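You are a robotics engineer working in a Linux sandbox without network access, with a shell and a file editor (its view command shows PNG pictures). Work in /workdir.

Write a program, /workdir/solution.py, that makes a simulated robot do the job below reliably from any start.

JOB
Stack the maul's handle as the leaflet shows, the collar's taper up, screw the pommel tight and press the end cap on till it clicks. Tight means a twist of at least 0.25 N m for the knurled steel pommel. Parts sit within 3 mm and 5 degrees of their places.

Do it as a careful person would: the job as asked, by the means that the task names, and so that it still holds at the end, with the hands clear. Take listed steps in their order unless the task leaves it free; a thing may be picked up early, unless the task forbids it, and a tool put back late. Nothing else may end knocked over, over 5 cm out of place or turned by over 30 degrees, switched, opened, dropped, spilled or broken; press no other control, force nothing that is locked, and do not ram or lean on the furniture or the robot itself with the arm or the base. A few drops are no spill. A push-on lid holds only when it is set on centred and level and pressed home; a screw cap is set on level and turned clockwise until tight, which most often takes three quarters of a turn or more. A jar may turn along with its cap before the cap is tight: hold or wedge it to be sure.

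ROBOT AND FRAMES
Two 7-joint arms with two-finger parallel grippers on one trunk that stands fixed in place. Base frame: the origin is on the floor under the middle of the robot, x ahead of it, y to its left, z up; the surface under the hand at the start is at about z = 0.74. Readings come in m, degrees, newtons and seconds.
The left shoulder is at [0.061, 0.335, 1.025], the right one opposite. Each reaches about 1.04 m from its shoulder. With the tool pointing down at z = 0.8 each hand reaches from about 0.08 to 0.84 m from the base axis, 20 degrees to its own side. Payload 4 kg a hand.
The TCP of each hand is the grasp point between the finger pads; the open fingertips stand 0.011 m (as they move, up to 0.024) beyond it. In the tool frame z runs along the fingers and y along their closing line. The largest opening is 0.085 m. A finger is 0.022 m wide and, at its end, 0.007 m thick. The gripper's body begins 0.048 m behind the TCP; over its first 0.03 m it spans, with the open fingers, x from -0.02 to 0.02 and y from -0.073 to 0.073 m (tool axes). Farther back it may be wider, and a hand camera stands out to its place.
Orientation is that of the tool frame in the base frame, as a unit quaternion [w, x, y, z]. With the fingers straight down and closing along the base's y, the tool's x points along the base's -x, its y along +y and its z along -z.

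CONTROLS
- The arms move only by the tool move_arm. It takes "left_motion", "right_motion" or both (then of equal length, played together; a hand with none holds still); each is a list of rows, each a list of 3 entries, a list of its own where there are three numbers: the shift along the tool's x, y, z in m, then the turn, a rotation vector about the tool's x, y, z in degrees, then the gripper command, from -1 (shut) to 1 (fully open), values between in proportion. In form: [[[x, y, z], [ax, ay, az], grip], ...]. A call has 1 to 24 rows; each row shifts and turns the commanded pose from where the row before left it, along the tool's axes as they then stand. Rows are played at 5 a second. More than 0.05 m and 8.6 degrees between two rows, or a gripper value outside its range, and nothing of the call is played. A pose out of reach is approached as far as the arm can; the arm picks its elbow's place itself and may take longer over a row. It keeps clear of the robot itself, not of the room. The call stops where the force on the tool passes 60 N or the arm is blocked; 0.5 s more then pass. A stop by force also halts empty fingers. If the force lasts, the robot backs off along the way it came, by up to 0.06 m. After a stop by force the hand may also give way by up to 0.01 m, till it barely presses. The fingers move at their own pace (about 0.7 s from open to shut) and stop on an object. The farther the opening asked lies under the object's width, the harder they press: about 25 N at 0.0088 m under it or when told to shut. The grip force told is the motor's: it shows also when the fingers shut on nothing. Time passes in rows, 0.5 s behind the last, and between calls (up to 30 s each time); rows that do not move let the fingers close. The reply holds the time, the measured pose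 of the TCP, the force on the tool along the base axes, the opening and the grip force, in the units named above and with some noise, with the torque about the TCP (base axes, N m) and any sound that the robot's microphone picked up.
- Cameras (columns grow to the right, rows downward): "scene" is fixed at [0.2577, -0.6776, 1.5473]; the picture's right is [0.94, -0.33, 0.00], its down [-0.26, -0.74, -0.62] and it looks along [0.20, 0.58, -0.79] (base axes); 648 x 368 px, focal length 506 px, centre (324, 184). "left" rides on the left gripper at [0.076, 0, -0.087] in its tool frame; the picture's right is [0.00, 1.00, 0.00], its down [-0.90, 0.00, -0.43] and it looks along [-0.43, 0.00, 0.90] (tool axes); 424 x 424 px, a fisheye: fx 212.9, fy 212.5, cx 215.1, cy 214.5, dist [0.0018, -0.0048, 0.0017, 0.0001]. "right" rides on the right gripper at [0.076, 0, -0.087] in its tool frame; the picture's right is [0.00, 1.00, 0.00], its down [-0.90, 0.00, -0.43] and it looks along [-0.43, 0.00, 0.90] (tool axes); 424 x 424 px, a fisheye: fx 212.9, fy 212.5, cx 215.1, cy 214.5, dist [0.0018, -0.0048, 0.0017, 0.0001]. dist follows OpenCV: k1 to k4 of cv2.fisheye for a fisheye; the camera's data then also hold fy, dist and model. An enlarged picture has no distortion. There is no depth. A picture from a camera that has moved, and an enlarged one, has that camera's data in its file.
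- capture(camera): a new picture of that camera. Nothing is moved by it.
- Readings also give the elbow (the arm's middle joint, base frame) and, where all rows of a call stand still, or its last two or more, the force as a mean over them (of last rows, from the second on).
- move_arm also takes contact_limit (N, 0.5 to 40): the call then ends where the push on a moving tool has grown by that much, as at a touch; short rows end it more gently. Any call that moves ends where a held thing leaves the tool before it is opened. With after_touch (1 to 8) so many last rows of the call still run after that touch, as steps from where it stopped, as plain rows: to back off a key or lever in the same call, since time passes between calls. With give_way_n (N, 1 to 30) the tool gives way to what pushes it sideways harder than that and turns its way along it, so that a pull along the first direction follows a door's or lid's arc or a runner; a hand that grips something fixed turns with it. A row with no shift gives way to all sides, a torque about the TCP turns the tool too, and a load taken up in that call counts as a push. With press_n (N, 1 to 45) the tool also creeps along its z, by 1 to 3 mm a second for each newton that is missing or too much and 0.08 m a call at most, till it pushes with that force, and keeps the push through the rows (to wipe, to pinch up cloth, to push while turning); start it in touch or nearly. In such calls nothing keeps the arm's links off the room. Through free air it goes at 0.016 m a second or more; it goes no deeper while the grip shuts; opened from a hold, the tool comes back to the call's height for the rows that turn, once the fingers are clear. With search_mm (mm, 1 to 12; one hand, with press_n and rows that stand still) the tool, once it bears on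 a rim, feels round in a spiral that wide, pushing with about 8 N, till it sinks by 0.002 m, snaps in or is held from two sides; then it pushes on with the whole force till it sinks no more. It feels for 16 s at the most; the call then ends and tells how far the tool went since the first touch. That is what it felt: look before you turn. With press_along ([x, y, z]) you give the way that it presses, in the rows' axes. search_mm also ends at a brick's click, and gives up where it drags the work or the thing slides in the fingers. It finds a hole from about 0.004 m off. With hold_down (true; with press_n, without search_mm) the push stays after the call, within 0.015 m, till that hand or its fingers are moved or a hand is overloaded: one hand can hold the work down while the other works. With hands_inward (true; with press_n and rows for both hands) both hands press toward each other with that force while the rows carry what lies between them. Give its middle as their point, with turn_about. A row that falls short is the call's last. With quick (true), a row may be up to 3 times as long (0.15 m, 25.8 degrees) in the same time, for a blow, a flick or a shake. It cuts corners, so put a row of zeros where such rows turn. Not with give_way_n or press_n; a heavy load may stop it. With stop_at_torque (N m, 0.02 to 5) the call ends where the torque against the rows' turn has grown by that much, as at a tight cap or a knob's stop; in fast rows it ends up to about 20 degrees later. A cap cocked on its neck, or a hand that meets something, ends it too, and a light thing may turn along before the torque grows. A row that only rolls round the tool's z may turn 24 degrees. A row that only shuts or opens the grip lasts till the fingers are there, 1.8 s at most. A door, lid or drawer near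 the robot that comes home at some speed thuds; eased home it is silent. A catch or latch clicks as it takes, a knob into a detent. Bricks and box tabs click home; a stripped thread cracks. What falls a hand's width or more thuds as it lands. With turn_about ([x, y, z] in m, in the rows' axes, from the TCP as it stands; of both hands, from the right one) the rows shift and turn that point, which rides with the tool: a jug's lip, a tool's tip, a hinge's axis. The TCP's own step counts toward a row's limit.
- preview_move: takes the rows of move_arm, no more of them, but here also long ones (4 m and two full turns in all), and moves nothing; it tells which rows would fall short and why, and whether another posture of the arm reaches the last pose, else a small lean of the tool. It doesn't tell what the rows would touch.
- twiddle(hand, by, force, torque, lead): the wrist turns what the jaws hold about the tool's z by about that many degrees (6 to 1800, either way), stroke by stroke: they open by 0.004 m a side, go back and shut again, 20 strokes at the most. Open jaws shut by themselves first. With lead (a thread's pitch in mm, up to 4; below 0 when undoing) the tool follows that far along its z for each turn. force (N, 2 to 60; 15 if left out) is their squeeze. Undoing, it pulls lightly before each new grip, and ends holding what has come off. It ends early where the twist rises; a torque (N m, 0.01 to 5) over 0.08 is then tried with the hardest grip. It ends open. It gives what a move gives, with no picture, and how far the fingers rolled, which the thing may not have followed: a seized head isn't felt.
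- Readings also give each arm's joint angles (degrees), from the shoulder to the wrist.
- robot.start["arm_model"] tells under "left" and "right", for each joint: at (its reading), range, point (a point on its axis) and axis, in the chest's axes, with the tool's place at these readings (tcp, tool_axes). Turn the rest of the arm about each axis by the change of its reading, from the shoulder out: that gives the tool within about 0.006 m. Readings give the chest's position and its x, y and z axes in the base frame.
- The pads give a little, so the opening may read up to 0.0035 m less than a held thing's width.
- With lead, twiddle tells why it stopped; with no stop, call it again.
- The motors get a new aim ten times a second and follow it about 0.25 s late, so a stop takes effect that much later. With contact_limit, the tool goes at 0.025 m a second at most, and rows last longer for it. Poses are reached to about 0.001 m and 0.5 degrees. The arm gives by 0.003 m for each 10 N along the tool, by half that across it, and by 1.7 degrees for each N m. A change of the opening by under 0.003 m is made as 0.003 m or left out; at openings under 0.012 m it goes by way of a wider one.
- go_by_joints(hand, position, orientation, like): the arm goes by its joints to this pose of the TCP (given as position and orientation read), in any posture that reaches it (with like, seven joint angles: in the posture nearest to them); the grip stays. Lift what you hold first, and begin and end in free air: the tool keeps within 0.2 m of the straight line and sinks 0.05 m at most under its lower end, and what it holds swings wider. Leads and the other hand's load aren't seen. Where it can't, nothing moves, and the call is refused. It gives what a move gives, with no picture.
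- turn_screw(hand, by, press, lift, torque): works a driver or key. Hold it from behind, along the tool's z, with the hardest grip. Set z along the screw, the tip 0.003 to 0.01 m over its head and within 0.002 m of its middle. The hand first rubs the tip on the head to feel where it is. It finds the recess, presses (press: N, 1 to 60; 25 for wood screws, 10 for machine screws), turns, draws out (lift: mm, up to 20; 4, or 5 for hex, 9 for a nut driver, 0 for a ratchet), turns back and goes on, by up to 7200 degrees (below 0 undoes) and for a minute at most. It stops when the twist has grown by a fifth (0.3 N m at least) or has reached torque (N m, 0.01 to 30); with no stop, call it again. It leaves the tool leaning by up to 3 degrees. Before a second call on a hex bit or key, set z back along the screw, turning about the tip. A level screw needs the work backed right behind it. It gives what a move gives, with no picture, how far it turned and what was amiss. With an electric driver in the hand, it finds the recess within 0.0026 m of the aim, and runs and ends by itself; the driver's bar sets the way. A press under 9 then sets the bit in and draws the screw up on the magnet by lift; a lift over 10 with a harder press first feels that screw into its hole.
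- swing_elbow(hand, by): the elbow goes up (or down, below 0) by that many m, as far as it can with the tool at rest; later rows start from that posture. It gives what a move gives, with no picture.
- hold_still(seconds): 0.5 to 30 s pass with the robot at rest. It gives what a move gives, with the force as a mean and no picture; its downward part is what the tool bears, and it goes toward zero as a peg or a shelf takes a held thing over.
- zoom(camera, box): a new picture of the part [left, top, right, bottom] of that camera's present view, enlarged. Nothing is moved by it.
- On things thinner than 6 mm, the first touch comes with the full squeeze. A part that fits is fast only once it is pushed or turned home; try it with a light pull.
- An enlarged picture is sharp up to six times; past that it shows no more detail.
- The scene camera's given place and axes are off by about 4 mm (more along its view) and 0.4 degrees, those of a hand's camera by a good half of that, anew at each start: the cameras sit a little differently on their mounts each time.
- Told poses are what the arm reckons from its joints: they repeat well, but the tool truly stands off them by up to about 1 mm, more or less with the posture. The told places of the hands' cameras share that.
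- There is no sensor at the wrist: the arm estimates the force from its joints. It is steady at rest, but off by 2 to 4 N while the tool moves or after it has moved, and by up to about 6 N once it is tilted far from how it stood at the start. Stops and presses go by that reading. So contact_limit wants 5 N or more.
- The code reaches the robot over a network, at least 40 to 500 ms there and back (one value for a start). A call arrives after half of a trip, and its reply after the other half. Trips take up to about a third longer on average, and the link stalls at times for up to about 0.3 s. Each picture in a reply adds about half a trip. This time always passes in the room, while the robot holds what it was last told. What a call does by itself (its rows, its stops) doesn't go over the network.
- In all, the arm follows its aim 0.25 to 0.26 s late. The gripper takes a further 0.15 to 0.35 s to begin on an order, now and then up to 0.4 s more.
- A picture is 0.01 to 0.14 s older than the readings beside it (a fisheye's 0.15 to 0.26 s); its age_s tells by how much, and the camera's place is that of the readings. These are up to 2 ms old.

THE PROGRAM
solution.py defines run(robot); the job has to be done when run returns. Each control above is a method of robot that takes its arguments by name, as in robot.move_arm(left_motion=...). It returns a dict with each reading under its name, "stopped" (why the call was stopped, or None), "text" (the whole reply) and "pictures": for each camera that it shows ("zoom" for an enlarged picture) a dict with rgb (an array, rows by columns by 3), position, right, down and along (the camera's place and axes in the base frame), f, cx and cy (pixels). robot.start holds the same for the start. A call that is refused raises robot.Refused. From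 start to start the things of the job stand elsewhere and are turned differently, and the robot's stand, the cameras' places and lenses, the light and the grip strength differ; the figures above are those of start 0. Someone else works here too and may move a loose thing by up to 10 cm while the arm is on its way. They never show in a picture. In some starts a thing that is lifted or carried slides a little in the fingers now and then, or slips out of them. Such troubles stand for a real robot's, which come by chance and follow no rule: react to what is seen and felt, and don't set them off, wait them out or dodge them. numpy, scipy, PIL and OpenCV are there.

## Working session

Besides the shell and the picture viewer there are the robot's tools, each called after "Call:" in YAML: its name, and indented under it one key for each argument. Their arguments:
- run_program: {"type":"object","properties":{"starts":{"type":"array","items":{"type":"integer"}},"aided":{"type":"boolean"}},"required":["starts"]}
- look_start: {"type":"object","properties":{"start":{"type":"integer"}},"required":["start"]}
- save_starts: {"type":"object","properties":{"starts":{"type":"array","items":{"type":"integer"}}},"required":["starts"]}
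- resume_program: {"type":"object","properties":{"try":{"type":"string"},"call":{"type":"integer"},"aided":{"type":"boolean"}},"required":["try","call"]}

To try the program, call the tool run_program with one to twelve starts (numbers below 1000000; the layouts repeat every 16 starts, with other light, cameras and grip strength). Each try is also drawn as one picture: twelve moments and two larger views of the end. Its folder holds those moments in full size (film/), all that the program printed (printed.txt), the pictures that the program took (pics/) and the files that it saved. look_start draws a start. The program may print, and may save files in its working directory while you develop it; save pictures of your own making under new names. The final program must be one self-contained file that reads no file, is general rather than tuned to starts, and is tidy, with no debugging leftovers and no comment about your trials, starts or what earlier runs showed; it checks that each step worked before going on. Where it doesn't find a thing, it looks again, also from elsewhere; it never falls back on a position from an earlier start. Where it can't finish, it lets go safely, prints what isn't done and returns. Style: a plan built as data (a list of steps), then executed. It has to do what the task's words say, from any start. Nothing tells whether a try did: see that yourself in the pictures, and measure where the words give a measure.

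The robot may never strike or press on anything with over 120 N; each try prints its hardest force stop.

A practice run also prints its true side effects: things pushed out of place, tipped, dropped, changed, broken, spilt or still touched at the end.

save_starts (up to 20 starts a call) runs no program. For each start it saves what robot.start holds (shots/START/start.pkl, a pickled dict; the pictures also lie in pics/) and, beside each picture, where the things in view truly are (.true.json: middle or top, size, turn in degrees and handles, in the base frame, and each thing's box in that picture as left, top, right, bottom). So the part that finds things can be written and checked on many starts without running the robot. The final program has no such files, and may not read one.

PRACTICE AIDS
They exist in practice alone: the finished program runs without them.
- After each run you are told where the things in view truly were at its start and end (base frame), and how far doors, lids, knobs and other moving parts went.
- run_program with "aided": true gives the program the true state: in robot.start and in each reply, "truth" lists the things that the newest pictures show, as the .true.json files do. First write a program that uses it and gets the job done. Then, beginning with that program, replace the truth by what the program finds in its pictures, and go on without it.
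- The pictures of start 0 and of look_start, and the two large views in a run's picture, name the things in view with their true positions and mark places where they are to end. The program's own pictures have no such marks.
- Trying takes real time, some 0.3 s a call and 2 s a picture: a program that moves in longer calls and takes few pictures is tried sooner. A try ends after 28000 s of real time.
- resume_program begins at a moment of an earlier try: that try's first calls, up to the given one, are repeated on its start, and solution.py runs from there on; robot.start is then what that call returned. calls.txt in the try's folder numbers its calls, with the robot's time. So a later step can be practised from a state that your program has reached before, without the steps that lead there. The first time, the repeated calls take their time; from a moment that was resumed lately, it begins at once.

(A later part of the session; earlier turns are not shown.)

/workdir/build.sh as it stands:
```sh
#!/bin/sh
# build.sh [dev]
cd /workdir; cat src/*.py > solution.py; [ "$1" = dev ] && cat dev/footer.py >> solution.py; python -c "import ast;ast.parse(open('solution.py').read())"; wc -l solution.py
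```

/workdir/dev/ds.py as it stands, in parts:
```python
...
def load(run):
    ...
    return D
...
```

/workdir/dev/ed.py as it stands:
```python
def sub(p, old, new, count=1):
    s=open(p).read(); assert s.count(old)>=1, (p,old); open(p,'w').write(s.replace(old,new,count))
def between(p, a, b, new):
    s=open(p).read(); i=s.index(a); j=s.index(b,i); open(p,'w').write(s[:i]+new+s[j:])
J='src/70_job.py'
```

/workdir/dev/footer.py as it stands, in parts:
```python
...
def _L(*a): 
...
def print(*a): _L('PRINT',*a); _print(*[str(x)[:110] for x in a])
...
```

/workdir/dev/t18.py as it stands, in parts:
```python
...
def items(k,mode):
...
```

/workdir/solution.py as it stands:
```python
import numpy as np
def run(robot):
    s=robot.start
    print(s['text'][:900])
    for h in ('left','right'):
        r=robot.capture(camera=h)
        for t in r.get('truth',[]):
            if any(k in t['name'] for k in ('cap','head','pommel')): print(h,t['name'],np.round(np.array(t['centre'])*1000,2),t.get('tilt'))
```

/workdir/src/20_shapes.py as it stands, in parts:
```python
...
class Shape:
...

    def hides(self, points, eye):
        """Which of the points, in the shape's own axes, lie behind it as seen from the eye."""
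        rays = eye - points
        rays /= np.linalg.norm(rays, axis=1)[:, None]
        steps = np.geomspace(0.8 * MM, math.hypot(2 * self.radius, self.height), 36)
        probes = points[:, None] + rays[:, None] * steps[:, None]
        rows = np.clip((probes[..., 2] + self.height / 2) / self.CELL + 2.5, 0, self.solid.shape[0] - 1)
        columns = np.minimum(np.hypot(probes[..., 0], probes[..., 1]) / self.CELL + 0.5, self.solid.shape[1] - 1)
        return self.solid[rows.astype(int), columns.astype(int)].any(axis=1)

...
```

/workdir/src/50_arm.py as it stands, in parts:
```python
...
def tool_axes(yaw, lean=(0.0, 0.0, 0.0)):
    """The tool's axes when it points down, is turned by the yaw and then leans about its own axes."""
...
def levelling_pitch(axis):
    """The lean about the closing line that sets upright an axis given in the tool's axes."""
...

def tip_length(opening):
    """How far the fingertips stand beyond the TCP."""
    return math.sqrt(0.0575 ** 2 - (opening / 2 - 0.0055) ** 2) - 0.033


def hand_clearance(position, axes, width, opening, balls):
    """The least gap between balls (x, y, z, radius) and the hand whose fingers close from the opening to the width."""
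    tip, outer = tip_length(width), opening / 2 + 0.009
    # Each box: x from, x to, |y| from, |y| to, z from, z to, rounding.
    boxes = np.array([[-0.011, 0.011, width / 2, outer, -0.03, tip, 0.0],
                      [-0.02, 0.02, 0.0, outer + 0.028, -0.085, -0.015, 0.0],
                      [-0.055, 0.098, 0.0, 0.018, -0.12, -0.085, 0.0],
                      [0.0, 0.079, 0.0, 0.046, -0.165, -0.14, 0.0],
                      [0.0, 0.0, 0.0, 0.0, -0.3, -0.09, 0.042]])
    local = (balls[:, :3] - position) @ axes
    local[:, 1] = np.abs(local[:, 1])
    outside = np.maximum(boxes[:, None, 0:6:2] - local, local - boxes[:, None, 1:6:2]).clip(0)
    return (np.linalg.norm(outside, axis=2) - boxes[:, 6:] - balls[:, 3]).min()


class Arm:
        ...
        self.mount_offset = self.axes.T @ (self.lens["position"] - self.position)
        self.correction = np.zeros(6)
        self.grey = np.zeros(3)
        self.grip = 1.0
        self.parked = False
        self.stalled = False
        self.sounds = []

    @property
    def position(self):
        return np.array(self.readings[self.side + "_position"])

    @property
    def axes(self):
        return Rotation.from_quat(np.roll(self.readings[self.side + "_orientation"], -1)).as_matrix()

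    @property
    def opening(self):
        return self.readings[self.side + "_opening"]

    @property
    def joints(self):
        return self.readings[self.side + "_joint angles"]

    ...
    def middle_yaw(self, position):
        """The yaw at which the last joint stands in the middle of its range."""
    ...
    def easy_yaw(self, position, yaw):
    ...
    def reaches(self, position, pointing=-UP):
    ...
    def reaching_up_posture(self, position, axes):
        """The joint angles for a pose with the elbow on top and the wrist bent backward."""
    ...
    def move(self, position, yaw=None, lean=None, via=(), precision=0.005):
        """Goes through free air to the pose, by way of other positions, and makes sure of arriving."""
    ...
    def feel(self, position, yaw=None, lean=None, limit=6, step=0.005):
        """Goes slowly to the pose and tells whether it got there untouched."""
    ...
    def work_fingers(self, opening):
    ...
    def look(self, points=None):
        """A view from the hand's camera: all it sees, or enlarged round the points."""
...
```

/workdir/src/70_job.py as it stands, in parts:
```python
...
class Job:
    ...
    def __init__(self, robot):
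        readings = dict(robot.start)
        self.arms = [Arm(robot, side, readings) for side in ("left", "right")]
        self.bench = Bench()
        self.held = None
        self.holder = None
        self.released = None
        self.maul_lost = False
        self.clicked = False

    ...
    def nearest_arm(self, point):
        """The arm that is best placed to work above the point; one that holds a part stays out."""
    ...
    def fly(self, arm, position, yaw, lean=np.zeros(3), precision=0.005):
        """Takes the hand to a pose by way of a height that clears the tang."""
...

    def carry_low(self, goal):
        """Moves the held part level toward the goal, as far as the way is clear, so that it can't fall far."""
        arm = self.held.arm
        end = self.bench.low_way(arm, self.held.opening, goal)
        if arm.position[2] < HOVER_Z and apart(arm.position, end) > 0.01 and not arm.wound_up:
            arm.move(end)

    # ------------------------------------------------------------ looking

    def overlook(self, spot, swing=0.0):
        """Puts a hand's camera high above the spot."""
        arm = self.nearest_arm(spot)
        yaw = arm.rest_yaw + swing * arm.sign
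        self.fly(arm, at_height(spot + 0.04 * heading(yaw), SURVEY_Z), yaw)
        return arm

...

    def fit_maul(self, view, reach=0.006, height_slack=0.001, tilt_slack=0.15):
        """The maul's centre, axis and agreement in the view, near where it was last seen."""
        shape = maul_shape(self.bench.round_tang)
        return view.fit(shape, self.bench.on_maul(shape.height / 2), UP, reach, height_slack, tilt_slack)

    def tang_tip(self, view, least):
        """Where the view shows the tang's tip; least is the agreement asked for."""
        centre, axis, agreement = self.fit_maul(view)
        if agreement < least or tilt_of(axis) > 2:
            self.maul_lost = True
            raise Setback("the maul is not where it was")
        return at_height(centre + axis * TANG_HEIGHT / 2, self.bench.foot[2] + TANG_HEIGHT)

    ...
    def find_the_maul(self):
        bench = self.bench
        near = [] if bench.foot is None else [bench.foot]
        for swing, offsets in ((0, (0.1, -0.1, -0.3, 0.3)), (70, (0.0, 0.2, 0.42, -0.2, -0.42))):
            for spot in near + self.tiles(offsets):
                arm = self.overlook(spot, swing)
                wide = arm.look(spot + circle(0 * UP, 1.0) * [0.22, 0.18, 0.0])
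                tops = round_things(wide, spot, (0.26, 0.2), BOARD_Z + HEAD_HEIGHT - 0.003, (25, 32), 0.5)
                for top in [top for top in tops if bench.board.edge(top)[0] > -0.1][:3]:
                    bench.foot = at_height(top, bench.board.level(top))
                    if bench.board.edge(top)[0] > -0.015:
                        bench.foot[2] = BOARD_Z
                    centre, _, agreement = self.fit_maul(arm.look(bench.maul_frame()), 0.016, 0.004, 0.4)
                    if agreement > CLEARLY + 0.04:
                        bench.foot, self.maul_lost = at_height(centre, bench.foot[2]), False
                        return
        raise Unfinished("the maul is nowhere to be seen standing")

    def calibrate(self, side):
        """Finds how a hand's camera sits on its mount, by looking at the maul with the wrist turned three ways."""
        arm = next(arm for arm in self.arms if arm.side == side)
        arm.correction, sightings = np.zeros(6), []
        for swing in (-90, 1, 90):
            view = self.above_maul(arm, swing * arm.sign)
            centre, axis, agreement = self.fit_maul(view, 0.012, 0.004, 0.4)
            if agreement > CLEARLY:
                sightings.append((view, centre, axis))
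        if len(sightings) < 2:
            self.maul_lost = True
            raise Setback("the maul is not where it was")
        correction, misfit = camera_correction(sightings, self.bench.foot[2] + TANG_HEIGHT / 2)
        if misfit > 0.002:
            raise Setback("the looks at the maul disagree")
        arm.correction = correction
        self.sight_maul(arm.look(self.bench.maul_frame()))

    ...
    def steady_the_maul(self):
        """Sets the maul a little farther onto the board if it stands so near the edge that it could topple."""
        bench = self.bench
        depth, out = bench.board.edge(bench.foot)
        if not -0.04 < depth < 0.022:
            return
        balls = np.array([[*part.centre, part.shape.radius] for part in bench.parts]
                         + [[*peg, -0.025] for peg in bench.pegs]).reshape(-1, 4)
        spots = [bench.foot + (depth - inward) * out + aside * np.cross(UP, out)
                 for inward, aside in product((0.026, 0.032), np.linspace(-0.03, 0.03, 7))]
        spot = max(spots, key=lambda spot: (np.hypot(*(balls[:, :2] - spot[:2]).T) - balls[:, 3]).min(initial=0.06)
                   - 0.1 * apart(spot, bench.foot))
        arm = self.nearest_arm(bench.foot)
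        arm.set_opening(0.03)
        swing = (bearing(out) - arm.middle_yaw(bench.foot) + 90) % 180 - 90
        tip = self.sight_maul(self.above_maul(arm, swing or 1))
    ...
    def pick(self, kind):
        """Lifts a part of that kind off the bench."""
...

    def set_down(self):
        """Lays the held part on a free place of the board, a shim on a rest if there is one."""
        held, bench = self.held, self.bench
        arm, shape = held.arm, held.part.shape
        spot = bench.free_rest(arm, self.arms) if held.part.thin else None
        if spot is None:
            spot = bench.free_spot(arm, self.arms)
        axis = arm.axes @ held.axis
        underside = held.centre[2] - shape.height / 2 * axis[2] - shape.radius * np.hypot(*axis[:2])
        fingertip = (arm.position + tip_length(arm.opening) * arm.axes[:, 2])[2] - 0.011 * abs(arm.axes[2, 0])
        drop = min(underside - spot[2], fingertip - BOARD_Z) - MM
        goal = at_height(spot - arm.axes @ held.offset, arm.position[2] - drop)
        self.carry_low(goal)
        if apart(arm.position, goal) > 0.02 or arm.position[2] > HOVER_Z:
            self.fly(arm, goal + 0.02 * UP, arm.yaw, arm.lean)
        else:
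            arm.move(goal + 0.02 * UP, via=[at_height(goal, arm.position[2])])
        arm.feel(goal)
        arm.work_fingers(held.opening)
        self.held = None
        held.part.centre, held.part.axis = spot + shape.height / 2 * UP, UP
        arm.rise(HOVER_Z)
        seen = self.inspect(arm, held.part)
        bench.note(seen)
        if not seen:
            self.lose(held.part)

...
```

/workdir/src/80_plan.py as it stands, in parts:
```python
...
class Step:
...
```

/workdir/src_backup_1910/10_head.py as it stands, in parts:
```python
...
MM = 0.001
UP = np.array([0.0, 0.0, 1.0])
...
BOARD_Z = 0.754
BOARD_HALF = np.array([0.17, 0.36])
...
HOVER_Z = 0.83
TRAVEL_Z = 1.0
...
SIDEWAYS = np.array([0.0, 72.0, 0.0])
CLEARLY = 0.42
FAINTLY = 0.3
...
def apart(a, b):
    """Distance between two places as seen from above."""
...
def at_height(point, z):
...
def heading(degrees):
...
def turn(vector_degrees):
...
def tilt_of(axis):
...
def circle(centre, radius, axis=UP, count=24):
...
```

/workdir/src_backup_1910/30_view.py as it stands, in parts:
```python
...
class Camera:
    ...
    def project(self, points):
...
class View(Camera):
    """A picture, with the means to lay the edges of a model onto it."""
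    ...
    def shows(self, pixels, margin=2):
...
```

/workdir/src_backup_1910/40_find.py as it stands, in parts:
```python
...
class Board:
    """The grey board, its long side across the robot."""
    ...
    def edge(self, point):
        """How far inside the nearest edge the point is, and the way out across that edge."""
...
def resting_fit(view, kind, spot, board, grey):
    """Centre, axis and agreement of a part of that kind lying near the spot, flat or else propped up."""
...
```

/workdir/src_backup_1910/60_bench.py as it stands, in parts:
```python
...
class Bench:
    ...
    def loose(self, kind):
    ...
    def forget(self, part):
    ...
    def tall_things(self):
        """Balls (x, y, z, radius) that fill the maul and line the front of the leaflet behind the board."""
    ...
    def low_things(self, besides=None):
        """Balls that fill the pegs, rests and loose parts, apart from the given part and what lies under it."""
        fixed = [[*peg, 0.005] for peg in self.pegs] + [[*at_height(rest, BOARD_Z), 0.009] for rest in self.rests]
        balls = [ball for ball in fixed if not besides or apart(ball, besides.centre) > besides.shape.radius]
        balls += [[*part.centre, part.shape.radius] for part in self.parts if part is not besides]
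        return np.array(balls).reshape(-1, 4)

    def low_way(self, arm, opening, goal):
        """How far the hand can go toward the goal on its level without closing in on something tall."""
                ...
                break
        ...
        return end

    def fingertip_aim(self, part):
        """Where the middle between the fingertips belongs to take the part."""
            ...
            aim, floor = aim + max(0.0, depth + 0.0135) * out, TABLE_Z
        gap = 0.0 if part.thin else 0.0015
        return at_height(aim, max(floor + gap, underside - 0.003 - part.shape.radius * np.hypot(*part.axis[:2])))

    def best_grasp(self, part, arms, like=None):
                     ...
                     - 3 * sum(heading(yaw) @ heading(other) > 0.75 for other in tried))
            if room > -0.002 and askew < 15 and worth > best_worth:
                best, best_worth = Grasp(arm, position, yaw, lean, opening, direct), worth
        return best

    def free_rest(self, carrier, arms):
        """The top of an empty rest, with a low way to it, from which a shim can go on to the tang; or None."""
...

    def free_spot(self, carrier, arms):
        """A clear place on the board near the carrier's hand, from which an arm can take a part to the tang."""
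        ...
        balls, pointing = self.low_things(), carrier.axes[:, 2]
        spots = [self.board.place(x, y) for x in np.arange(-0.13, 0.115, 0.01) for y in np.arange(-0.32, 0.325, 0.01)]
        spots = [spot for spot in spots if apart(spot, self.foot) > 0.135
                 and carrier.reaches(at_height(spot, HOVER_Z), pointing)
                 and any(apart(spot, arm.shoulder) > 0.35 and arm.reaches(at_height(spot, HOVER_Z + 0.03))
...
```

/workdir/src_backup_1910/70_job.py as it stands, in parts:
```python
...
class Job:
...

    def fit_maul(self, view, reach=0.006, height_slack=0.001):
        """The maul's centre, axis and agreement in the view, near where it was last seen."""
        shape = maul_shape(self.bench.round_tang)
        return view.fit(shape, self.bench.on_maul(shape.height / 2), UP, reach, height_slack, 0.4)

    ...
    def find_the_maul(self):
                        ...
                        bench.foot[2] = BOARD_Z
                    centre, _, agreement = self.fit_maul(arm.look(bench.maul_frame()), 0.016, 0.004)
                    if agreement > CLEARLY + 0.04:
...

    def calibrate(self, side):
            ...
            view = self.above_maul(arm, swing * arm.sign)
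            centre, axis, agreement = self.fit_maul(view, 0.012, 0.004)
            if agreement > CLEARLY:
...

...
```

```bash
cd /workdir && python - <<'EOF'
exec(open('dev/ed.py').read())
sub(J,''', height_slack=0.001, tilt_slack=0.15):''',''', height_slack=0.001):''')
sub(J,'''UP, reach, height_slack, tilt_slack)''','''UP, reach, height_slack, 0.4)''')
sub(J,''', 0.016, 0.004, 0.4)''',''', 0.016, 0.004)''')
sub(J,''', 0.012, 0.004, 0.4)''',''', 0.012, 0.004)''')
sub(J,'''at_height(centre + axis * TANG_HEIGHT / 2, self.bench.foot[2] + TANG_HEIGHT)''','''at_height(centre, self.bench.foot[2] + TANG_HEIGHT)''')
EOF
python - <<'EOF'
import pickle
d=pickle.load(open('/workdir/runs/040_start206/data.pkl','rb'))
for t in d[20]['truth'][:4]: print(t)
EOF
grep -h -E " id \(" runs/0[2-4]*/log.txt | head -3; python - <<'EOF'
import glob,pickle,collections
exec(''.join(open(f).read() for f in sorted(glob.glob('/workdir/src/*.py'))))
R=collections.defaultdict(list)
for f in sorted(glob.glob('/workdir/runs/023*/data.pkl'))+sorted(glob.glob('/workdir/runs/03[2-8]*/data.pkl')):
    for d in pickle.load(open(f,'rb')):
        if not ('inspect' in d['tag'] or 'scan' in d['tag']) or d['pic']['f']<600 or not d['truth']: continue
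        pic=dict(d['pic']); pic['rgb']=cv2.imdecode(pic['rgb'],1); v=View(pic,d['corr']); b=Board(*d['board'])
        for t in d['truth']:
            k=[k for k in SHAPES if k in t['name']]
            if not k or 'centre' not in t or t['centre'][2]>0.8: continue
            c=np.array(t['centre'])
            if not v.shows(v.project(circle(c,0.03))).all(): continue
            ag=resting_fit(v,k[0],c,b,d['grey'])[2]
            R[k[0],'inspect' in d['tag'],t['tilt']>5].append(ag)
for k,v in sorted(R.items()): print(k,len(v),np.percentile(v,[0,5,25,50]).round(2))
EOF
```

```text
{'name': 'maul head', 'centre': [0.51, 0.069, 0.851], 'size': [0.058, 0.058, 0.193], 'yaw': -141.0, 'tilt': 0, 'foot_top_z': [0.754, 0.947]}
{'name': 'brass collar', 'centre': [0.555, -0.247, 0.76], 'size': [0.042, 0.042, 0.013], 'yaw': 88.0, 'tilt': 0, 'foot_top_z': [0.754, 0.767]}
{'name': 'black leather washer', 'centre': [0.676, 0.186, 0.758], 'size': [0.03, 0.03, 0.009], 'yaw': -85.0, 'tilt': 0, 'foot_top_z': [0.754, 0.763]}
{'name': 'red leather washer', 'centre': [0.408, 0.064, 0.758], 'size': [0.032, 0.032, 0.009], 'yaw': 148.0, 'tilt': 0, 'foot_top_z': [0.754, 0.763]}
  68.7   #15 id ('black', 0, {'pommel': 0.19, 'black': 0.49})  [598.0, 263.0] true black err [1.3, 0.8, 0.4] tilt 0
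  68.7   #16 id ('cream', 0, {'pommel': 0.25, 'black': 0.15, 'cream': 0.64})  [453.0, 290.0] true cream err [1.5, -0.2, 0.8] tilt 0
  73.3   #18 id ('pommel', 0, {'pommel': 0.62, 'cream': 0.29})  [351.0, 36.0] true knurled steel pommel err [1.1, 0.6, 0.6] tilt 0
('black', False, False) 28 [0.66 0.69 0.73 0.77]
('black', False, True) 8 [0.71 0.75 0.81 0.83]
('black', True, False) 45 [0.64 0.65 0.7  0.74]
('black', True, True) 6 [0.65 0.65 0.66 0.68]
('cap', False, False) 19 [0.66 0.67 0.72 0.75]
('cap', True, False) 20 [0.65 0.66 0.74 0.77]
('collar', False, False) 19 [0.61 0.62 0.79 0.82]
('collar', True, False) 20 [0.53 0.57 0.58 0.6 ]
('cream', False, False) 38 [0.74 0.76 0.82 0.91]
('cream', True, False) 51 [0.8  0.81 0.83 0.85]
('orange', False, False) 36 [0.7  0.74 0.78 0.8 ]
('orange', False, True) 1 [0.8 0.8 0.8 0.8]
('orange', True, False) 36 [0.68 0.71 0.75 0.78]
('orange', True, True) 1 [0.82 0.82 0.82 0.82]
('pommel', False, False) 26 [0.78 0.81 0.82 0.87]
('pommel', True, False) 21 [0.59 0.6  0.75 0.81]
('red', False, False) 49 [0.74 0.76 0.79 0.83]
('red', False, True) 1 [0.67 0.67 0.67 0.67]
('red', True, False) 40 [0.64 0.68 0.73 0.77]
('red', True, True) 1 [0.75 0.75 0.75 0.75]
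('shim', False, False) 60 [0.07 0.09 0.9  0.93]
('shim', True, False) 100 [0.66 0.71 0.74 0.76]
```

```bash
cd /workdir && python - <<'EOF'
exec(open('dev/ed.py').read())
A='src/50_arm.py'; B='src/60_bench.py'; F='src/40_find.py'
sub('src/10_head.py','''CLEARLY = 0.42''','''STEEP = 55
CLEARLY = 0.42''')
sub(F,'''    @property
    def on_rest(self):''','''    @property
    def balls(self):
        """Balls (x, y, z, radius) that fill it."""
        half = self.shape.height / 2
        return [[*point, half] for point in circle(self.centre, self.shape.radius - half, self.axis, 12)]

    @property
    def on_rest(self):''')
sub('src/20_shapes.py','''    def hides(self, points, eye):''','''    def depth(self, axis):
        """How far it reaches below its centre when its axis points that way."""
        return (self.corners[:, 0] * math.hypot(axis[0], axis[1]) - self.corners[:, 1] * axis[2]).max()

    def hides(self, points, eye):''')
sub(A,'''def tip_length(opening):''','''def righting_pitch(axis):
    """The lean that tips a steep part, its axis given in the tool's axes, far enough over to fall upright."""
    pitch = levelling_pitch(axis)
    return float(np.clip(pitch - math.copysign(30, pitch), -30, 80))


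def tip_length(opening):''')
sub(B,'''        balls += [[*part.centre, part.shape.radius] for part in self.parts if part is not besides]
''','''        balls += [ball for part in self.parts if part is not besides for ball in part.balls]
''')
sub(B,'''        gap = 0.0 if part.thin else 0.0015
        return at_height(aim, max(floor + gap, underside - 0.003 - part.shape.radius * np.hypot(*part.axis[:2])))
''','''        gap, beneath = (0.0, 0.003) if part.thin else (0.0015, -0.0005)
        beneath += 0.6 * part.shape.radius * np.hypot(*part.axis[:2])
        return at_height(aim, max(floor + gap, underside - beneath))
''')
sub(B,'''            if room > -0.002 and askew < 15 and worth > best_worth:
''','''            if tilt_of(part.axis) > STEEP:
                level, righting = levelling_pitch(axes.T @ part.axis), righting_pitch(axes.T @ part.axis)
                worth -= 0.05 * abs(righting) + 0.3 * abs(level - righting)
            if room > -0.002 and askew < 15 and worth > best_worth:
''')
sub(B,'''    def free_rest(self, carrier, arms):''','''    def roomy_yaw(self, arm, spot, lean):
        """The yaw at which a hand with that lean comes down on the spot with most room and least strain."""
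        balls = np.vstack([self.tall_things(), self.low_things()])

        def worth(yaw):
            axes = tool_axes(yaw, lean)
            way = [at_height(spot - 0.015 * axes[:, 2], z) for z in np.linspace(BOARD_Z + 0.045, TRAVEL_Z, 5)]
            room = min(hand_clearance(point, axes, 0.0, 0.05, balls) for point in way)
            strain = max(abs(arm.reaching_up_posture(point, axes)[5] + 75) for point in way)
            wrist_out = abs((spot - arm.WRIST * axes[:, 2] - self.board.centre)[1]) - BOARD_HALF[1]
            return (100 * all(arm.reaches(point, axes[:, 2]) for point in way) + 2 * min(room, 0.02) / MM
                    - 0.5 * strain - 200 * max(wrist_out, 0.0))

        return max((arm.middle_yaw(spot) + swing for swing in range(-130, 131, 10)), key=worth)

    def free_rest(self, carrier, arms):''')
sub(B,'''    def low_way(self, arm, opening, goal):''','''    def detour(self, start, goal):
        """The place to go by, on the start's level, so that a carried part passes over as few things as may be."""
        balls, shares = self.low_things(), np.linspace(0.0, 1.0, 25)[:, None]

        def cost(a, b):
            gaps = np.linalg.norm((a + shares * (b - a))[:, None, :2] - balls[:, :2], axis=2) - balls[:, 3]
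            return apart(a, b) * (1 + 400 * (0.028 - gaps.min(axis=1, initial=0.028)).mean())

        places = [start] + [at_height(spot, start[2]) for spot in self.spots(0.02) if apart(spot, self.foot) > 0.11]
        return min(places, key=lambda place: cost(start, place) + cost(place, goal))

    def low_way(self, arm, opening, goal):''')
sub(B,'''    def fingertip_aim(self, part):''','''    def fingertip_aim(self, part):''')
sub(B,'''    def detour(self, start, goal):''','''    def spots(self, spacing):
        """Places all over the board, away from its edges."""
        return [self.board.place(x, y) for x in np.arange(-0.13, 0.115, spacing)
                for y in np.arange(-0.32, 0.325, spacing)]

    def detour(self, start, goal):''')
sub(B,'''        spots = [self.board.place(x, y) for x in np.arange(-0.13, 0.115, 0.01) for y in np.arange(-0.32, 0.325, 0.01)]
        spots = [spot for spot in spots if apart(spot, self.foot) > 0.135
''','''        spots = [spot for spot in self.spots(0.01) if apart(spot, self.foot) > 0.135
''')
between(J,'''    def carry_low(self, goal):''','''    # ------------------------------------------------------------ looking''','''    def carry_low(self, goal):
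        """Moves the held part level toward the goal, as far as the way is clear, so that it can't fall far."""
        arm = self.held.arm
        if arm.position[2] < HOVER_Z and not arm.wound_up:
            for place in (self.bench.detour(arm.position, goal), goal):
                end = self.bench.low_way(arm, self.held.opening, place)
                if apart(arm.position, end) > 0.01:
                    arm.move(end)

''')
between(J,'''    def set_down(self):''','''        arm.feel(goal)
        arm.work_fingers(held.opening)''','''    def set_down(self):
        """Lays the held part on a free place of the board: a steep one tipped over, a shim on a rest if one is free."""
        held, bench = self.held, self.bench
        arm, shape = held.arm, held.part.shape
        steep = tilt_of(arm.axes @ held.axis) > STEEP
        spot = bench.free_rest(arm, self.arms) if held.part.thin and not steep else None
        if spot is None:
            spot = bench.free_spot(arm, self.arms)
        lean = np.array([0.0, righting_pitch(held.axis), 0.0]) if steep else arm.lean
        yaw = bench.roomy_yaw(arm, spot, lean) if steep else arm.yaw
        axes = tool_axes(yaw, lean)
        goal = spot + shape.depth(axes @ held.axis) * UP - axes @ held.offset
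        goal[2] = max(goal[2], BOARD_Z + hand_depth(axes, arm.opening)) + MM
        self.carry_low(goal)
        if steep or apart(arm.position, goal) > 0.02 or arm.position[2] > HOVER_Z:
            self.fly(arm, goal + 0.02 * UP, yaw, lean)
        else:
            arm.move(goal + 0.02 * UP, via=[at_height(goal, arm.position[2])])
''')
sub(A,'''def hand_clearance(''','''def hand_depth(axes, opening):
    """How high above the board the TCP has to stay for the fingertips and the hand's back."""
    return max(0.011 * abs(axes[2, 0]) - tip_length(opening) * axes[2, 2],
               0.055 * axes[2, 0] + 0.085 * axes[2, 2] + 0.015)


def hand_clearance(''')
sub(J,'''        balls = np.array([[*part.centre, part.shape.radius] for part in bench.parts]
''','''        balls = np.array([ball for part in bench.parts for ball in part.balls]
''')
EOF
./build.sh dev; awk 'length>120' src/*.py
```

```text
1691 solution.py
```

```bash
cd /workdir && cat > dev/odd1.py <<'EOF'

# ---- dev only: make odd poses and photograph them
_rng=np.random.default_rng(int(abs(_tm.time())%1000))
_SEEN=[]
def _kind(t): return next((k for k in SHAPES if k in t['name']),None)
def _isodd(t):
    k=_kind(t)
    if not k or 'centre' not in t: return False
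    z=t['centre'][2]-SHAPES[k].height/2
    return t['tilt']>8 or (z>0.7565 and not (k=='shim' and abs(z-0.762)<0.0015))
def odd_wide(job,spot,swing):
    arm=job.overlook(spot,swing); arm.look(spot + circle(0 * UP, 1.0) * [0.22, 0.18, 0.0]); return arm
def odd_close(arm,c): arm.look(circle(c,0.04))
def odd_hover(arm,c): arm.look(circle(c,0.048))
def _record(job,spot):
    arm=odd_wide(job,spot,0); truth=list(_ST['truth'])
    new=[t for t in truth if _isodd(t) and not any(np.linalg.norm(np.array(t['centre'])-s)<0.002 for s in _SEEN)]
    for t in new:
        _SEEN.append(np.array(t['centre'])); _L('ODD',t['name'],t['centre'],t['tilt']); odd_close(arm,at_height(t['centre'],BOARD_Z+0.009))
    if new:
        arm=odd_wide(job,spot+[0.03,0.1*np.sign(-spot[1]),0],70)
        for t in new: odd_close(arm,at_height(t['centre'],BOARD_Z+0.009))
    for t in new:
        c=np.array(t['centre'])
        if apart(c,job.bench.foot)<0.13: continue
        arm=job.nearest_arm(c)
        for sw in _rng.uniform(-110,110,2):
            job.fly(arm,at_height(c,0.835),arm.middle_yaw(c)+sw); odd_hover(arm,c)
    for t in truth:
        if _isodd(t):
            for p in list(job.bench.parts):
                if apart(p.centre,t['centre'])<0.035: job.bench.forget(p)
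    for t in truth:
        if _isodd(t): job.bench.pegs+=list(circle(np.array(t['centre']),0.013,count=6))
def _mess(job,kind,how):
    b=job.bench
    if not b.loose(kind): return
    job.pick(kind); held=job.held; arm=held.arm
    if how=='edge':
        held.axis=turn([0,-110,0])@-UP
        if abs(levelling_pitch(held.axis)-110)>1: held.axis=turn([0,110,0])@-UP
        job.inspect=lambda *a:None; job.lose=lambda *a:None
        try: job.set_down()
        finally: del job.inspect, job.lose
        _L('  released',arm.joints,arm.readings[arm.side+'_elbow'],arm.position,arm.lean)
        spot=at_height(held.part.centre,BOARD_Z)
    else:
        c=[p.centre for p in b.parts] if how=='onto' else b.pegs[:12]
        c=[p for p in c if apart(p,b.foot)>0.14 and arm.reaches(at_height(p,0.82)) and b.board.edge(p)[0]>0.04]
        spot=at_height(c[_rng.integers(len(c))]+heading(_rng.uniform(0,360))*(_rng.uniform(0.003,0.028) if how=='onto' else _rng.uniform(0.005,0.014)),BOARD_Z)
        job.fly(arm,at_height(spot,0.812),arm.easy_yaw(spot,arm.yaw)); arm.work_fingers(0.06); job.held=None
    _record(job,spot)
def _safe(job,*a):
    try: _mess(job,*a)
    except (Setback,Unfinished) as e:
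        _L('PRINT',a,e)
        if job.held: job.held.arm.work_fingers(0.06); job.held=None
_ks=list(PARTS); _rng.shuffle(_ks)
PLAN=PLAN[:8]+[Step(f'mess {k} {h}',_safe,(k,h)) for k,h in [(k,str(_rng.choice(['edge','edge','onto','peg'] if k!='shim' else ['onto','edge']))) for k in _ks]]
EOF
./build.sh dev; cat dev/odd1.py >> solution.py
```

```text
1691 solution.py
```

Call:
run_program:
  starts: [1,8]
  aided: true

```text
start 1: the program ran to its end; ended at 578 s after 305 calls; force stops 0; side effects: none; picture: runs/042_start1/film.png
truly, at the start (base frame, m): maul head middle [0.399, -0.207, 0.851], turned -13.0 degrees; brass collar middle [0.61, -0.376, 0.76], turned -70.0 degrees; black leather washer middle [0.689, 0.187, 0.744], turned 97.0 degrees; red leather washer middle [0.44, -0.065, 0.758], turned 170.0 degrees; brass shim middle [0.485, -0.322, 0.763], turned -88.0 degrees; orange leather washer middle [0.675, -0.125, 0.759], turned -110.0 degrees; cream leather washer middle [0.508, -0.185, 0.759], turned 90.0 degrees; orange leather washer middle [0.407, -0.33, 0.759], turned -76.0 degrees; cream leather washer middle [0.441, 0.136, 0.759], turned 17.0 degrees; brass shim middle [0.475, 0.047, 0.763], turned -88.0 degrees; red leather washer middle [0.379, 0.121, 0.758], turned -29.0 degrees; black leather washer middle [0.611, -0.267, 0.758], turned -151.0 degrees; knurled steel pommel middle [0.366, 0.036, 0.76], turned 94.0 degrees; brass end cap middle [0.37, -0.09, 0.76], turned -28.0 degrees; maul board middle [0.509, -0.092, 0.753], turned -88.0 degrees; maul leaflet middle [0.82, -0.195, 0.873], turned -88.0 degrees
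truly, at the end (base frame, m): maul head middle [0.399, -0.207, 0.851], turned -13.0 degrees; brass collar middle [0.554, -0.381, 0.775], turned -64.0 degrees; black leather washer middle [0.616, 0.188, 0.758], turned 101.0 degrees; red leather washer middle [0.491, -0.086, 0.77], turned -139.0 degrees; brass shim middle [0.47, 0.039, 0.767], turned -91.0 degrees; orange leather washer middle [0.602, -0.111, 0.759], turned -65.0 degrees; orange leather washer middle [0.416, -0.393, 0.759], turned -66.0 degrees; cream leather washer middle [0.441, 0.136, 0.759], turned 17.0 degrees; brass shim middle [0.475, 0.047, 0.763], turned -89.0 degrees; red leather washer middle [0.38, 0.123, 0.77], turned 92.0 degrees; black leather washer middle [0.587, -0.249, 0.758], turned -25.0 degrees; knurled steel pommel middle [0.373, 0.033, 0.773], turned 84.0 degrees; brass end cap middle [0.383, -0.052, 0.762], turned 77.0 degrees; maul board middle [0.509, -0.092, 0.753], turned -88.0 degrees; yellow duster middle [0.662, 0.459, 0.763], its own corners [[0.771, 0.485, 0.742], [0.677, 0.469, 0.74], [0.585, 0.368, 0.741], [0.682, 0.488, 0.802]], 20% lying open
The maul is assembled.

start 8: the program crashed; ended at 547 s after 275 calls; force stops 0; side effects: maul cream1 is still touched; picture: runs/042_start8/film.png
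truly, at the start (base frame, m): maul head middle [0.528, -0.025, 0.851], turned 112.0 degrees; brass collar middle [0.419, -0.271, 0.76], turned -109.0 degrees; black leather washer middle [0.615, 0.212, 0.758], turned -133.0 degrees; red leather washer middle [0.396, -0.053, 0.758], turned 100.0 degrees; brass shim middle [0.462, -0.193, 0.763], turned -91.0 degrees; orange leather washer middle [0.656, 0.139, 0.759], turned -176.0 degrees; cream leather washer middle [0.476, 0.111, 0.759], turned 165.0 degrees; orange leather washer middle [0.535, -0.218, 0.759], turned -170.0 degrees; cream leather washer middle [0.448, 0.344, 0.759], turned -33.0 degrees; brass shim middle [0.471, 0.177, 0.763], turned -91.0 degrees; red leather washer middle [0.376, 0.209, 0.758], turned -122.0 degrees; black leather washer middle [0.67, -0.088, 0.754], turned 157.0 degrees; knurled steel pommel middle [0.568, 0.353, 0.76], turned -89.0 degrees; brass end cap middle [0.375, 0.056, 0.76], turned -148.0 degrees; maul board middle [0.497, 0.036, 0.753], turned -91.0 degrees
truly, at the end (base frame, m): maul head middle [0.528, -0.025, 0.851], turned 112.0 degrees; brass collar middle [0.468, 0.12, 0.771], turned -115.0 degrees; black leather washer middle [0.616, 0.211, 0.758], turned -133.0 degrees; red leather washer middle [0.392, -0.083, 0.77], turned 91.0 degrees; brass shim middle [0.425, -0.178, 0.755], turned -101.0 degrees; orange leather washer middle [0.567, 0.188, 0.771], turned 121.0 degrees; cream leather washer middle [0.476, 0.111, 0.759], turned 165.0 degrees; orange leather washer middle [0.541, -0.238, 0.759], turned 11.0 degrees; cream leather washer middle [0.448, 0.344, 0.794], turned -33.0 degrees; brass shim middle [0.6, 0.219, 0.762], turned -102.0 degrees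; red leather washer middle [0.545, 0.274, 0.762], turned -129.0 degrees; black leather washer middle [0.349, 0.23, 0.758], turned -156.0 degrees; knurled steel pommel middle [0.578, 0.345, 0.773], turned -28.0 degrees; brass end cap middle [0.362, 0.005, 0.762], turned -87.0 degrees; yellow duster middle [0.662, 0.559, 0.763], its own corners [[0.771, 0.585, 0.742], [0.677, 0.568, 0.74], [0.585, 0.468, 0.741], [0.683, 0.588, 0.802]], 20% lying open; maul board middle [0.497, 0.036, 0.753], turned -91.0 degrees
Traceback (most recent call last):
  File "solution.py", line 1689, in run
    try: _run(_Rob(robot))
         ~~~~^^^^^^^^^^^^^
  File "solution.py", line 1623, in run
    carry_out(job, step)
    ~~~~~~~~~^^^^^^^^^^^
  File "solution.py", line 1684, in carry_out
    _ST['job']=job; _L('STEP',step.name); return _carry(job,step)
                                                 ~~~~~~^^^^^^^^^^
  File "solution.py", line 1613, in carry_out
    return step.action(job, *step.arguments)
           ~~~~~~~~~~~^^^^^^^^^^^^^^^^^^^^^^
  File "solution.py", line 1745, in _safe
    try: _mess(job,*a)
         ~~~~~^^^^^^^^
  File "solution.py", line 1741, in _mess
    spot=at_height(c[_rng.integers(len(c))]+heading(_rng.uniform(0,360))*(_rng.uniform(0.003,0.028) if how=='onto' else _rng.uniform(0.005,0.014)),BOARD_Z)
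                     ~~~~~~~~~~~~~^^^^^^^^
  File "numpy/random/_generator.pyx", line 677, in numpy.random._generator.Generator.integers
  File "numpy/random/_bounded_integers.pyx", line 1334, in numpy.random._bounded_integers._rand_int64
ValueError: high <= 0
```

```bash
cd /workdir && for r in runs/042*; do echo == $r; grep -E "STEP mess|ODD|released|PRINT|posture|move_arm" $r/log.txt | cut -c1-170 | grep -v "STEP bring"; tail -1 $r/log.txt; done
```

```text
== runs/042_start1
  88.8 STEP mess collar edge
 111.7   posture right [-12.9, 64.1, 39.9, 138.2, -118.0, 117.5, 175.5] elbow [0.4291, -0.4211, 1.205] at [0.5417, -0.3896, 0.8982] set_down/fly/move/glide SHORT
 113.1 PRINT ('collar', 'edge') the right arm fell short
 113.1    move_arm right None thud z 0.8983 F [0.8, -3.2, 2.1] o 0.0599
 114.5 STEP mess cream peg
 148.2 ODD brass collar [0.554, -0.381, 0.775] 90
 148.2 ODD cream leather washer [0.474, 0.123, 0.762] 11
 177.7 STEP mess cap onto
 204.0 ODD brass end cap [0.383, -0.052, 0.762] 90
 218.5 STEP mess cream edge
 218.5 STEP mess orange edge
 236.0   posture right [-69.6, 43.7, -9.8, 133.8, -72.6, 74.5, 175.4] elbow [0.1559, -0.6039, 1.3299] at [0.4224, -0.3868, 0.9658] set_down/fly/move/glide 
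 242.3   posture right [-93.5, 78.1, -40.1, 128.0, -58.1, 36.4, 175.3] elbow [0.0282, -0.74, 1.1159] at [0.4221, -0.3868, 0.8438] set_down/fly/move/glide 
 242.3    move_arm right stopped in row 4 (right hand): the arm was blocked; the commanded pose  z 0.8438 F [1.1, -3.0, 0.3] o 0.0327
 244.2 PRINT ('orange', 'edge') the right arm was stopped: stopped in row 4 (right hand): the arm was blocked; the commanded pose is now the measured one
 244.2   posture right [-93.5, 78.1, -40.0, 128.0, -58.1, 36.5, 175.5] elbow [0.0282, -0.74, 1.1159] at [0.4218, -0.387, 0.8434] carry_out/carry_out/_safe/work_fingers 
 245.7 STEP mess black edge
 275.7   released [86.0, 106.7, 85.5, 100.8, -32.0, 39.2, -79.1] [0.0992, 0.0689, 0.8979] [ 0.5799 -0.264   0.8303] [-6.95441128e-02  7.98350329e+01 -5.81840537e-02]
 285.7 ODD orange leather washer [0.416, -0.393, 0.759] 180
 285.7 ODD black leather washer [0.587, -0.249, 0.758] 180
 309.3 STEP mess red edge
 324.2   posture right [-45.7, 55.3, -81.8, 104.4, 13.8, 37.3, 59.2] elbow [0.2909, -0.5829, 1.2688] at [0.5017, -0.1005, 1.0008] set_down/fly/move/glide 
 329.7   posture right [-21.9, 101.9, -83.2, 52.9, 17.1, 95.9, 104.0] elbow [0.4389, -0.4941, 0.944] at [0.5008, -0.0989, 0.8289] set_down/fly/move/glide 
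 333.6   posture right [-21.2, 103.3, -82.4, 51.0, 17.7, 96.5, 105.7] elbow [0.4389, -0.489, 0.9341] at [0.5022, -0.0984, 0.8105] _safe/_mess/set_down/feel 
 335.1   posture right [-21.2, 103.3, -82.4, 51.0, 17.8, 96.4, 105.7] elbow [0.4389, -0.489, 0.9341] at [0.5021, -0.0984, 0.8105] _safe/_mess/set_down/work_fingers 
 336.4   posture right [-21.7, 101.6, -82.8, 52.6, 16.7, 96.0, 104.2] elbow [0.4401, -0.4928, 0.9461] at [0.5024, -0.0987, 0.8297] set_down/rise/move/glide 
 337.4   released [-21.7, 101.6, -82.8, 52.6, 16.7, 96.0, 104.2] [0.4401, -0.4928, 0.9461] [ 0.5024 -0.0987  0.8297] [-2.21385633e-02  8.00109119e+01 -1.85800536e-02]
 346.3 ODD red leather washer [0.491, -0.086, 0.77] 90
 358.9 STEP mess black edge
 386.7   released [68.5, 78.4, 39.6, 133.2, -39.5, -65.9, -46.7] [0.2171, -0.0521, 1.1051] [0.5885 0.1894 0.8299] [5.20137633e-02 7.98490457e+01 4.35281025e-02]
 394.9 STEP mess pommel edge
 406.4   posture left [104.9, 37.0, 18.4, 139.4, 91.9, 69.0, -175.3] elbow [-0.0, 0.0819, 1.36] at [0.3576, 0.0357, 0.9981] set_down/fly/move/glide SHORT
 413.1   posture left [100.5, 36.6, 12.3, 139.2, 91.7, 72.7, -175.3] elbow [0.0201, 0.081, 1.362] at [0.3573, 0.036, 0.9974] set_down/fly/move/glide SHORT
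 414.1 PRINT ('pommel', 'edge') the left arm fell short
 414.1   posture left [100.5, 36.6, 12.3, 139.2, 91.7, 72.7, -175.3] elbow [0.0191, 0.081, 1.3619] at [0.3573, 0.036, 0.9974] carry_out/carry_out/_safe/work_fingers 
 414.1    move_arm left None thud z 0.9974 F [0.3, 0.4, 0.7] o 0.0605
 415.4 STEP mess shim onto
 415.4   posture left [101.0, 20.2, 12.2, 135.6, 87.8, 75.4, -154.8] elbow [0.0369, 0.1851, 1.4188] at [0.3573, 0.0353, 1.0798] use/park/unwind/glide 
 452.1 ODD brass shim [0.47, 0.039, 0.767] 10
 452.1 ODD knurled steel pommel [0.373, 0.033, 0.773] 90
 479.6 STEP mess orange edge
 505.5   released [83.9, 94.0, 72.2, 77.4, 0.4, 54.2, -104.9] [0.1141, 0.0861, 0.99] [ 0.6064 -0.1156  0.8298] [-0.25245118 79.86406982 -0.21132264]
 514.6 ODD orange leather washer [0.602, -0.111, 0.759] 180
 526.9 STEP mess shim edge
 526.9 STEP mess red edge
 541.8   posture right [92.8, 44.9, 3.8, 104.1, 90.4, 75.3, -148.4] elbow [0.051, -0.0331, 1.3221] at [0.3587, 0.1719, 1.0007] set_down/fly/move/glide 
 548.2   posture right [92.7, 67.0, 3.9, 100.0, 93.9, 75.5, -167.0] elbow [0.0471, 0.0571, 1.189] at [0.3599, 0.1716, 0.8303] set_down/fly/move/glide 
 549.9   posture right [92.7, 69.8, 3.8, 98.5, 94.0, 75.6, -168.3] elbow [0.0471, 0.0648, 1.1691] at [0.3601, 0.1721, 0.8092] _safe/_mess/set_down/feel 
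 551.6   posture right [92.7, 69.8, 3.8, 98.5, 94.0, 75.5, -168.3] elbow [0.0471, 0.0648, 1.1691] at [0.3603, 0.1718, 0.8091] _safe/_mess/set_down/work_fingers 
 553.0   posture right [92.6, 67.0, 3.7, 99.9, 93.9, 75.5, -166.8] elbow [0.048, 0.057, 1.1891] at [0.3604, 0.172, 0.8296] set_down/rise/move/glide 
 553.9   released [92.6, 67.0, 3.7, 99.9, 93.9, 75.5, -166.8] [0.048, 0.057, 1.1891] [0.3604 0.172  0.8296] [-0.15412889 80.14212329 -0.12965576]
 553.9   posture right [105.3, -45.8, 68.4, 95.9, 42.2, 100.6, 25.1] elbow [0.148, -0.6138, 1.3221] at [0.3972, -0.4311, 1.0771] use/park/move/glide 
 562.9 ODD red leather washer [0.38, 0.123, 0.77] 90
 578.1 PRINT The maul is assembled.
 578.1 elbows (-0.74, 0.3439) board [508.0, -92.0] cpu 18.962907251 pics 100
== runs/042_start8
  88.6 STEP mess shim edge
 109.5   posture right [93.9, 45.9, 20.2, 135.1, 74.1, 66.3, -175.4] elbow [0.0451, -0.027, 1.316] at [0.3931, -0.1641, 0.9561] set_down/fly/move/glide SHORT
 110.8 PRINT ('shim', 'edge') the right arm fell short
 110.8   posture right [93.9, 45.9, 20.2, 135.1, 74.1, 66.3, -175.4] elbow [0.0451, -0.027, 1.316] at [0.3932, -0.1642, 0.9562] carry_out/carry_out/_safe/work_fingers 
 110.8    move_arm right None thud z 0.9562 F [-1.4, 1.3, 1.5] o 0.0604
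 112.1 STEP mess black onto
 112.1   posture right [96.2, 22.4, 22.1, 131.6, 71.9, 78.6, -151.0] elbow [0.0481, -0.167, 1.4129] at [0.3929, -0.1636, 1.0802] pick/fly/unwind/glide 
 152.3 STEP mess red edge
 163.5   posture left [95.9, 39.9, 10.3, 119.0, 84.8, 73.8, -157.6] elbow [0.0379, 0.0598, 1.3469] at [0.3735, -0.05, 1.0] set_down/fly/move/glide 
 177.4   released [62.9, 74.5, -35.7, 113.2, 105.0, 113.9, -175.3] [0.25, -0.0268, 1.1409] [ 0.3736 -0.0514  0.8303] [-0.15963148 79.77153971 -0.13340547]
 185.2 ODD red leather washer [0.392, -0.083, 0.77] 90
 189.3   posture left [-65.8, 50.6, -113.3, 92.2, 47.6, 106.8, 18.8] elbow [0.179, 0.629, 1.2961] at [0.3993, 0.4288, 1.0796] use/park/move/glide 
 205.1 STEP mess orange edge
 233.1   released [45.4, 67.8, -1.1, 94.8, -109.3, -86.3, 16.1] [0.3371, -0.0559, 1.184] [ 0.5391 -0.2489  0.8299] [ 0.10609946 79.91095894  0.08888767]
 244.6 ODD orange leather washer [0.541, -0.238, 0.759] 180
 262.4 STEP mess collar onto
 294.2 ODD brass collar [0.468, 0.12, 0.771] 0
 314.4 STEP mess shim onto
 338.0 ODD brass shim [0.6, 0.219, 0.763] 27
 350.8 STEP mess cap edge
 370.6   posture left [90.9, 47.8, -2.3, 127.3, 83.9, 82.4, -175.4] elbow [0.06, 0.0189, 1.308] at [0.348, 0.0081, 0.9425] set_down/fly/move/glide SHORT
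 371.5 PRINT ('cap', 'edge') the left arm fell short
 371.5   posture left [90.9, 47.7, -2.4, 127.3, 83.9, 82.4, -175.3] elbow [0.06, 0.0189, 1.308] at [0.3477, 0.0081, 0.9425] carry_out/carry_out/_safe/work_fingers 
 371.5    move_arm left None thud z 0.9425 F [-1.1, -2.1, 1.6] o 0.0596
 373.0 STEP mess orange edge
 400.9   posture left [96.2, 61.2, 80.8, 115.3, 5.4, 6.1, -73.8] elbow [0.03, -0.0409, 1.222] at [0.5914, 0.1143, 0.9997] set_down/fly/move/glide 
 407.2   posture left [96.9, 99.7, 76.1, 103.4, -11.4, 19.5, -94.9] elbow [0.02, -0.0821, 0.9479] at [0.5911, 0.1137, 0.8284] set_down/fly/move/glide 
 409.4   posture left [96.9, 101.9, 75.3, 102.2, -12.5, 20.1, -96.2] elbow [0.0211, -0.079, 0.932] at [0.5911, 0.1143, 0.8095] _safe/_mess/set_down/feel 
 411.0   posture left [96.9, 101.8, 75.3, 102.2, -12.5, 20.1, -96.2] elbow [0.0211, -0.079, 0.932] at [0.5911, 0.1144, 0.8096] _safe/_mess/set_down/work_fingers 
 412.3   posture left [96.8, 99.4, 76.3, 103.4, -11.5, 19.6, -94.5] elbow [0.021, -0.0819, 0.9503] at [0.5914, 0.113, 0.8307] set_down/rise/move/glide 
 413.9   released [96.8, 99.4, 76.3, 103.4, -11.5, 19.6, -94.5] [0.021, -0.0819, 0.9503] [0.5914 0.113  0.8307] [ 0.22279503 80.10344999  0.18729076]
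 423.6 ODD orange leather washer [0.567, 0.188, 0.771] 90
 423.6 ODD brass end cap [0.362, 0.005, 0.762] 115
 448.6 STEP mess pommel edge
 475.1   released [76.9, 91.6, 66.6, 105.4, 8.6, 32.6, -115.7] [0.1642, -0.0771, 1.008] [0.5559 0.3393 0.8298] [6.65513073e-02 8.01045405e+01 5.59467324e-02]
 485.1 ODD knurled steel pommel [0.578, 0.345, 0.773] 90
 500.9 STEP mess red peg
 522.4 ODD red leather washer [0.545, 0.274, 0.762] 14
 535.3 STEP mess black edge
 535.3 STEP mess cream onto
 547.3 elbows (-0.344, 0.6292) board [496.0, 36.0] cpu 18.907902608 pics 89
```

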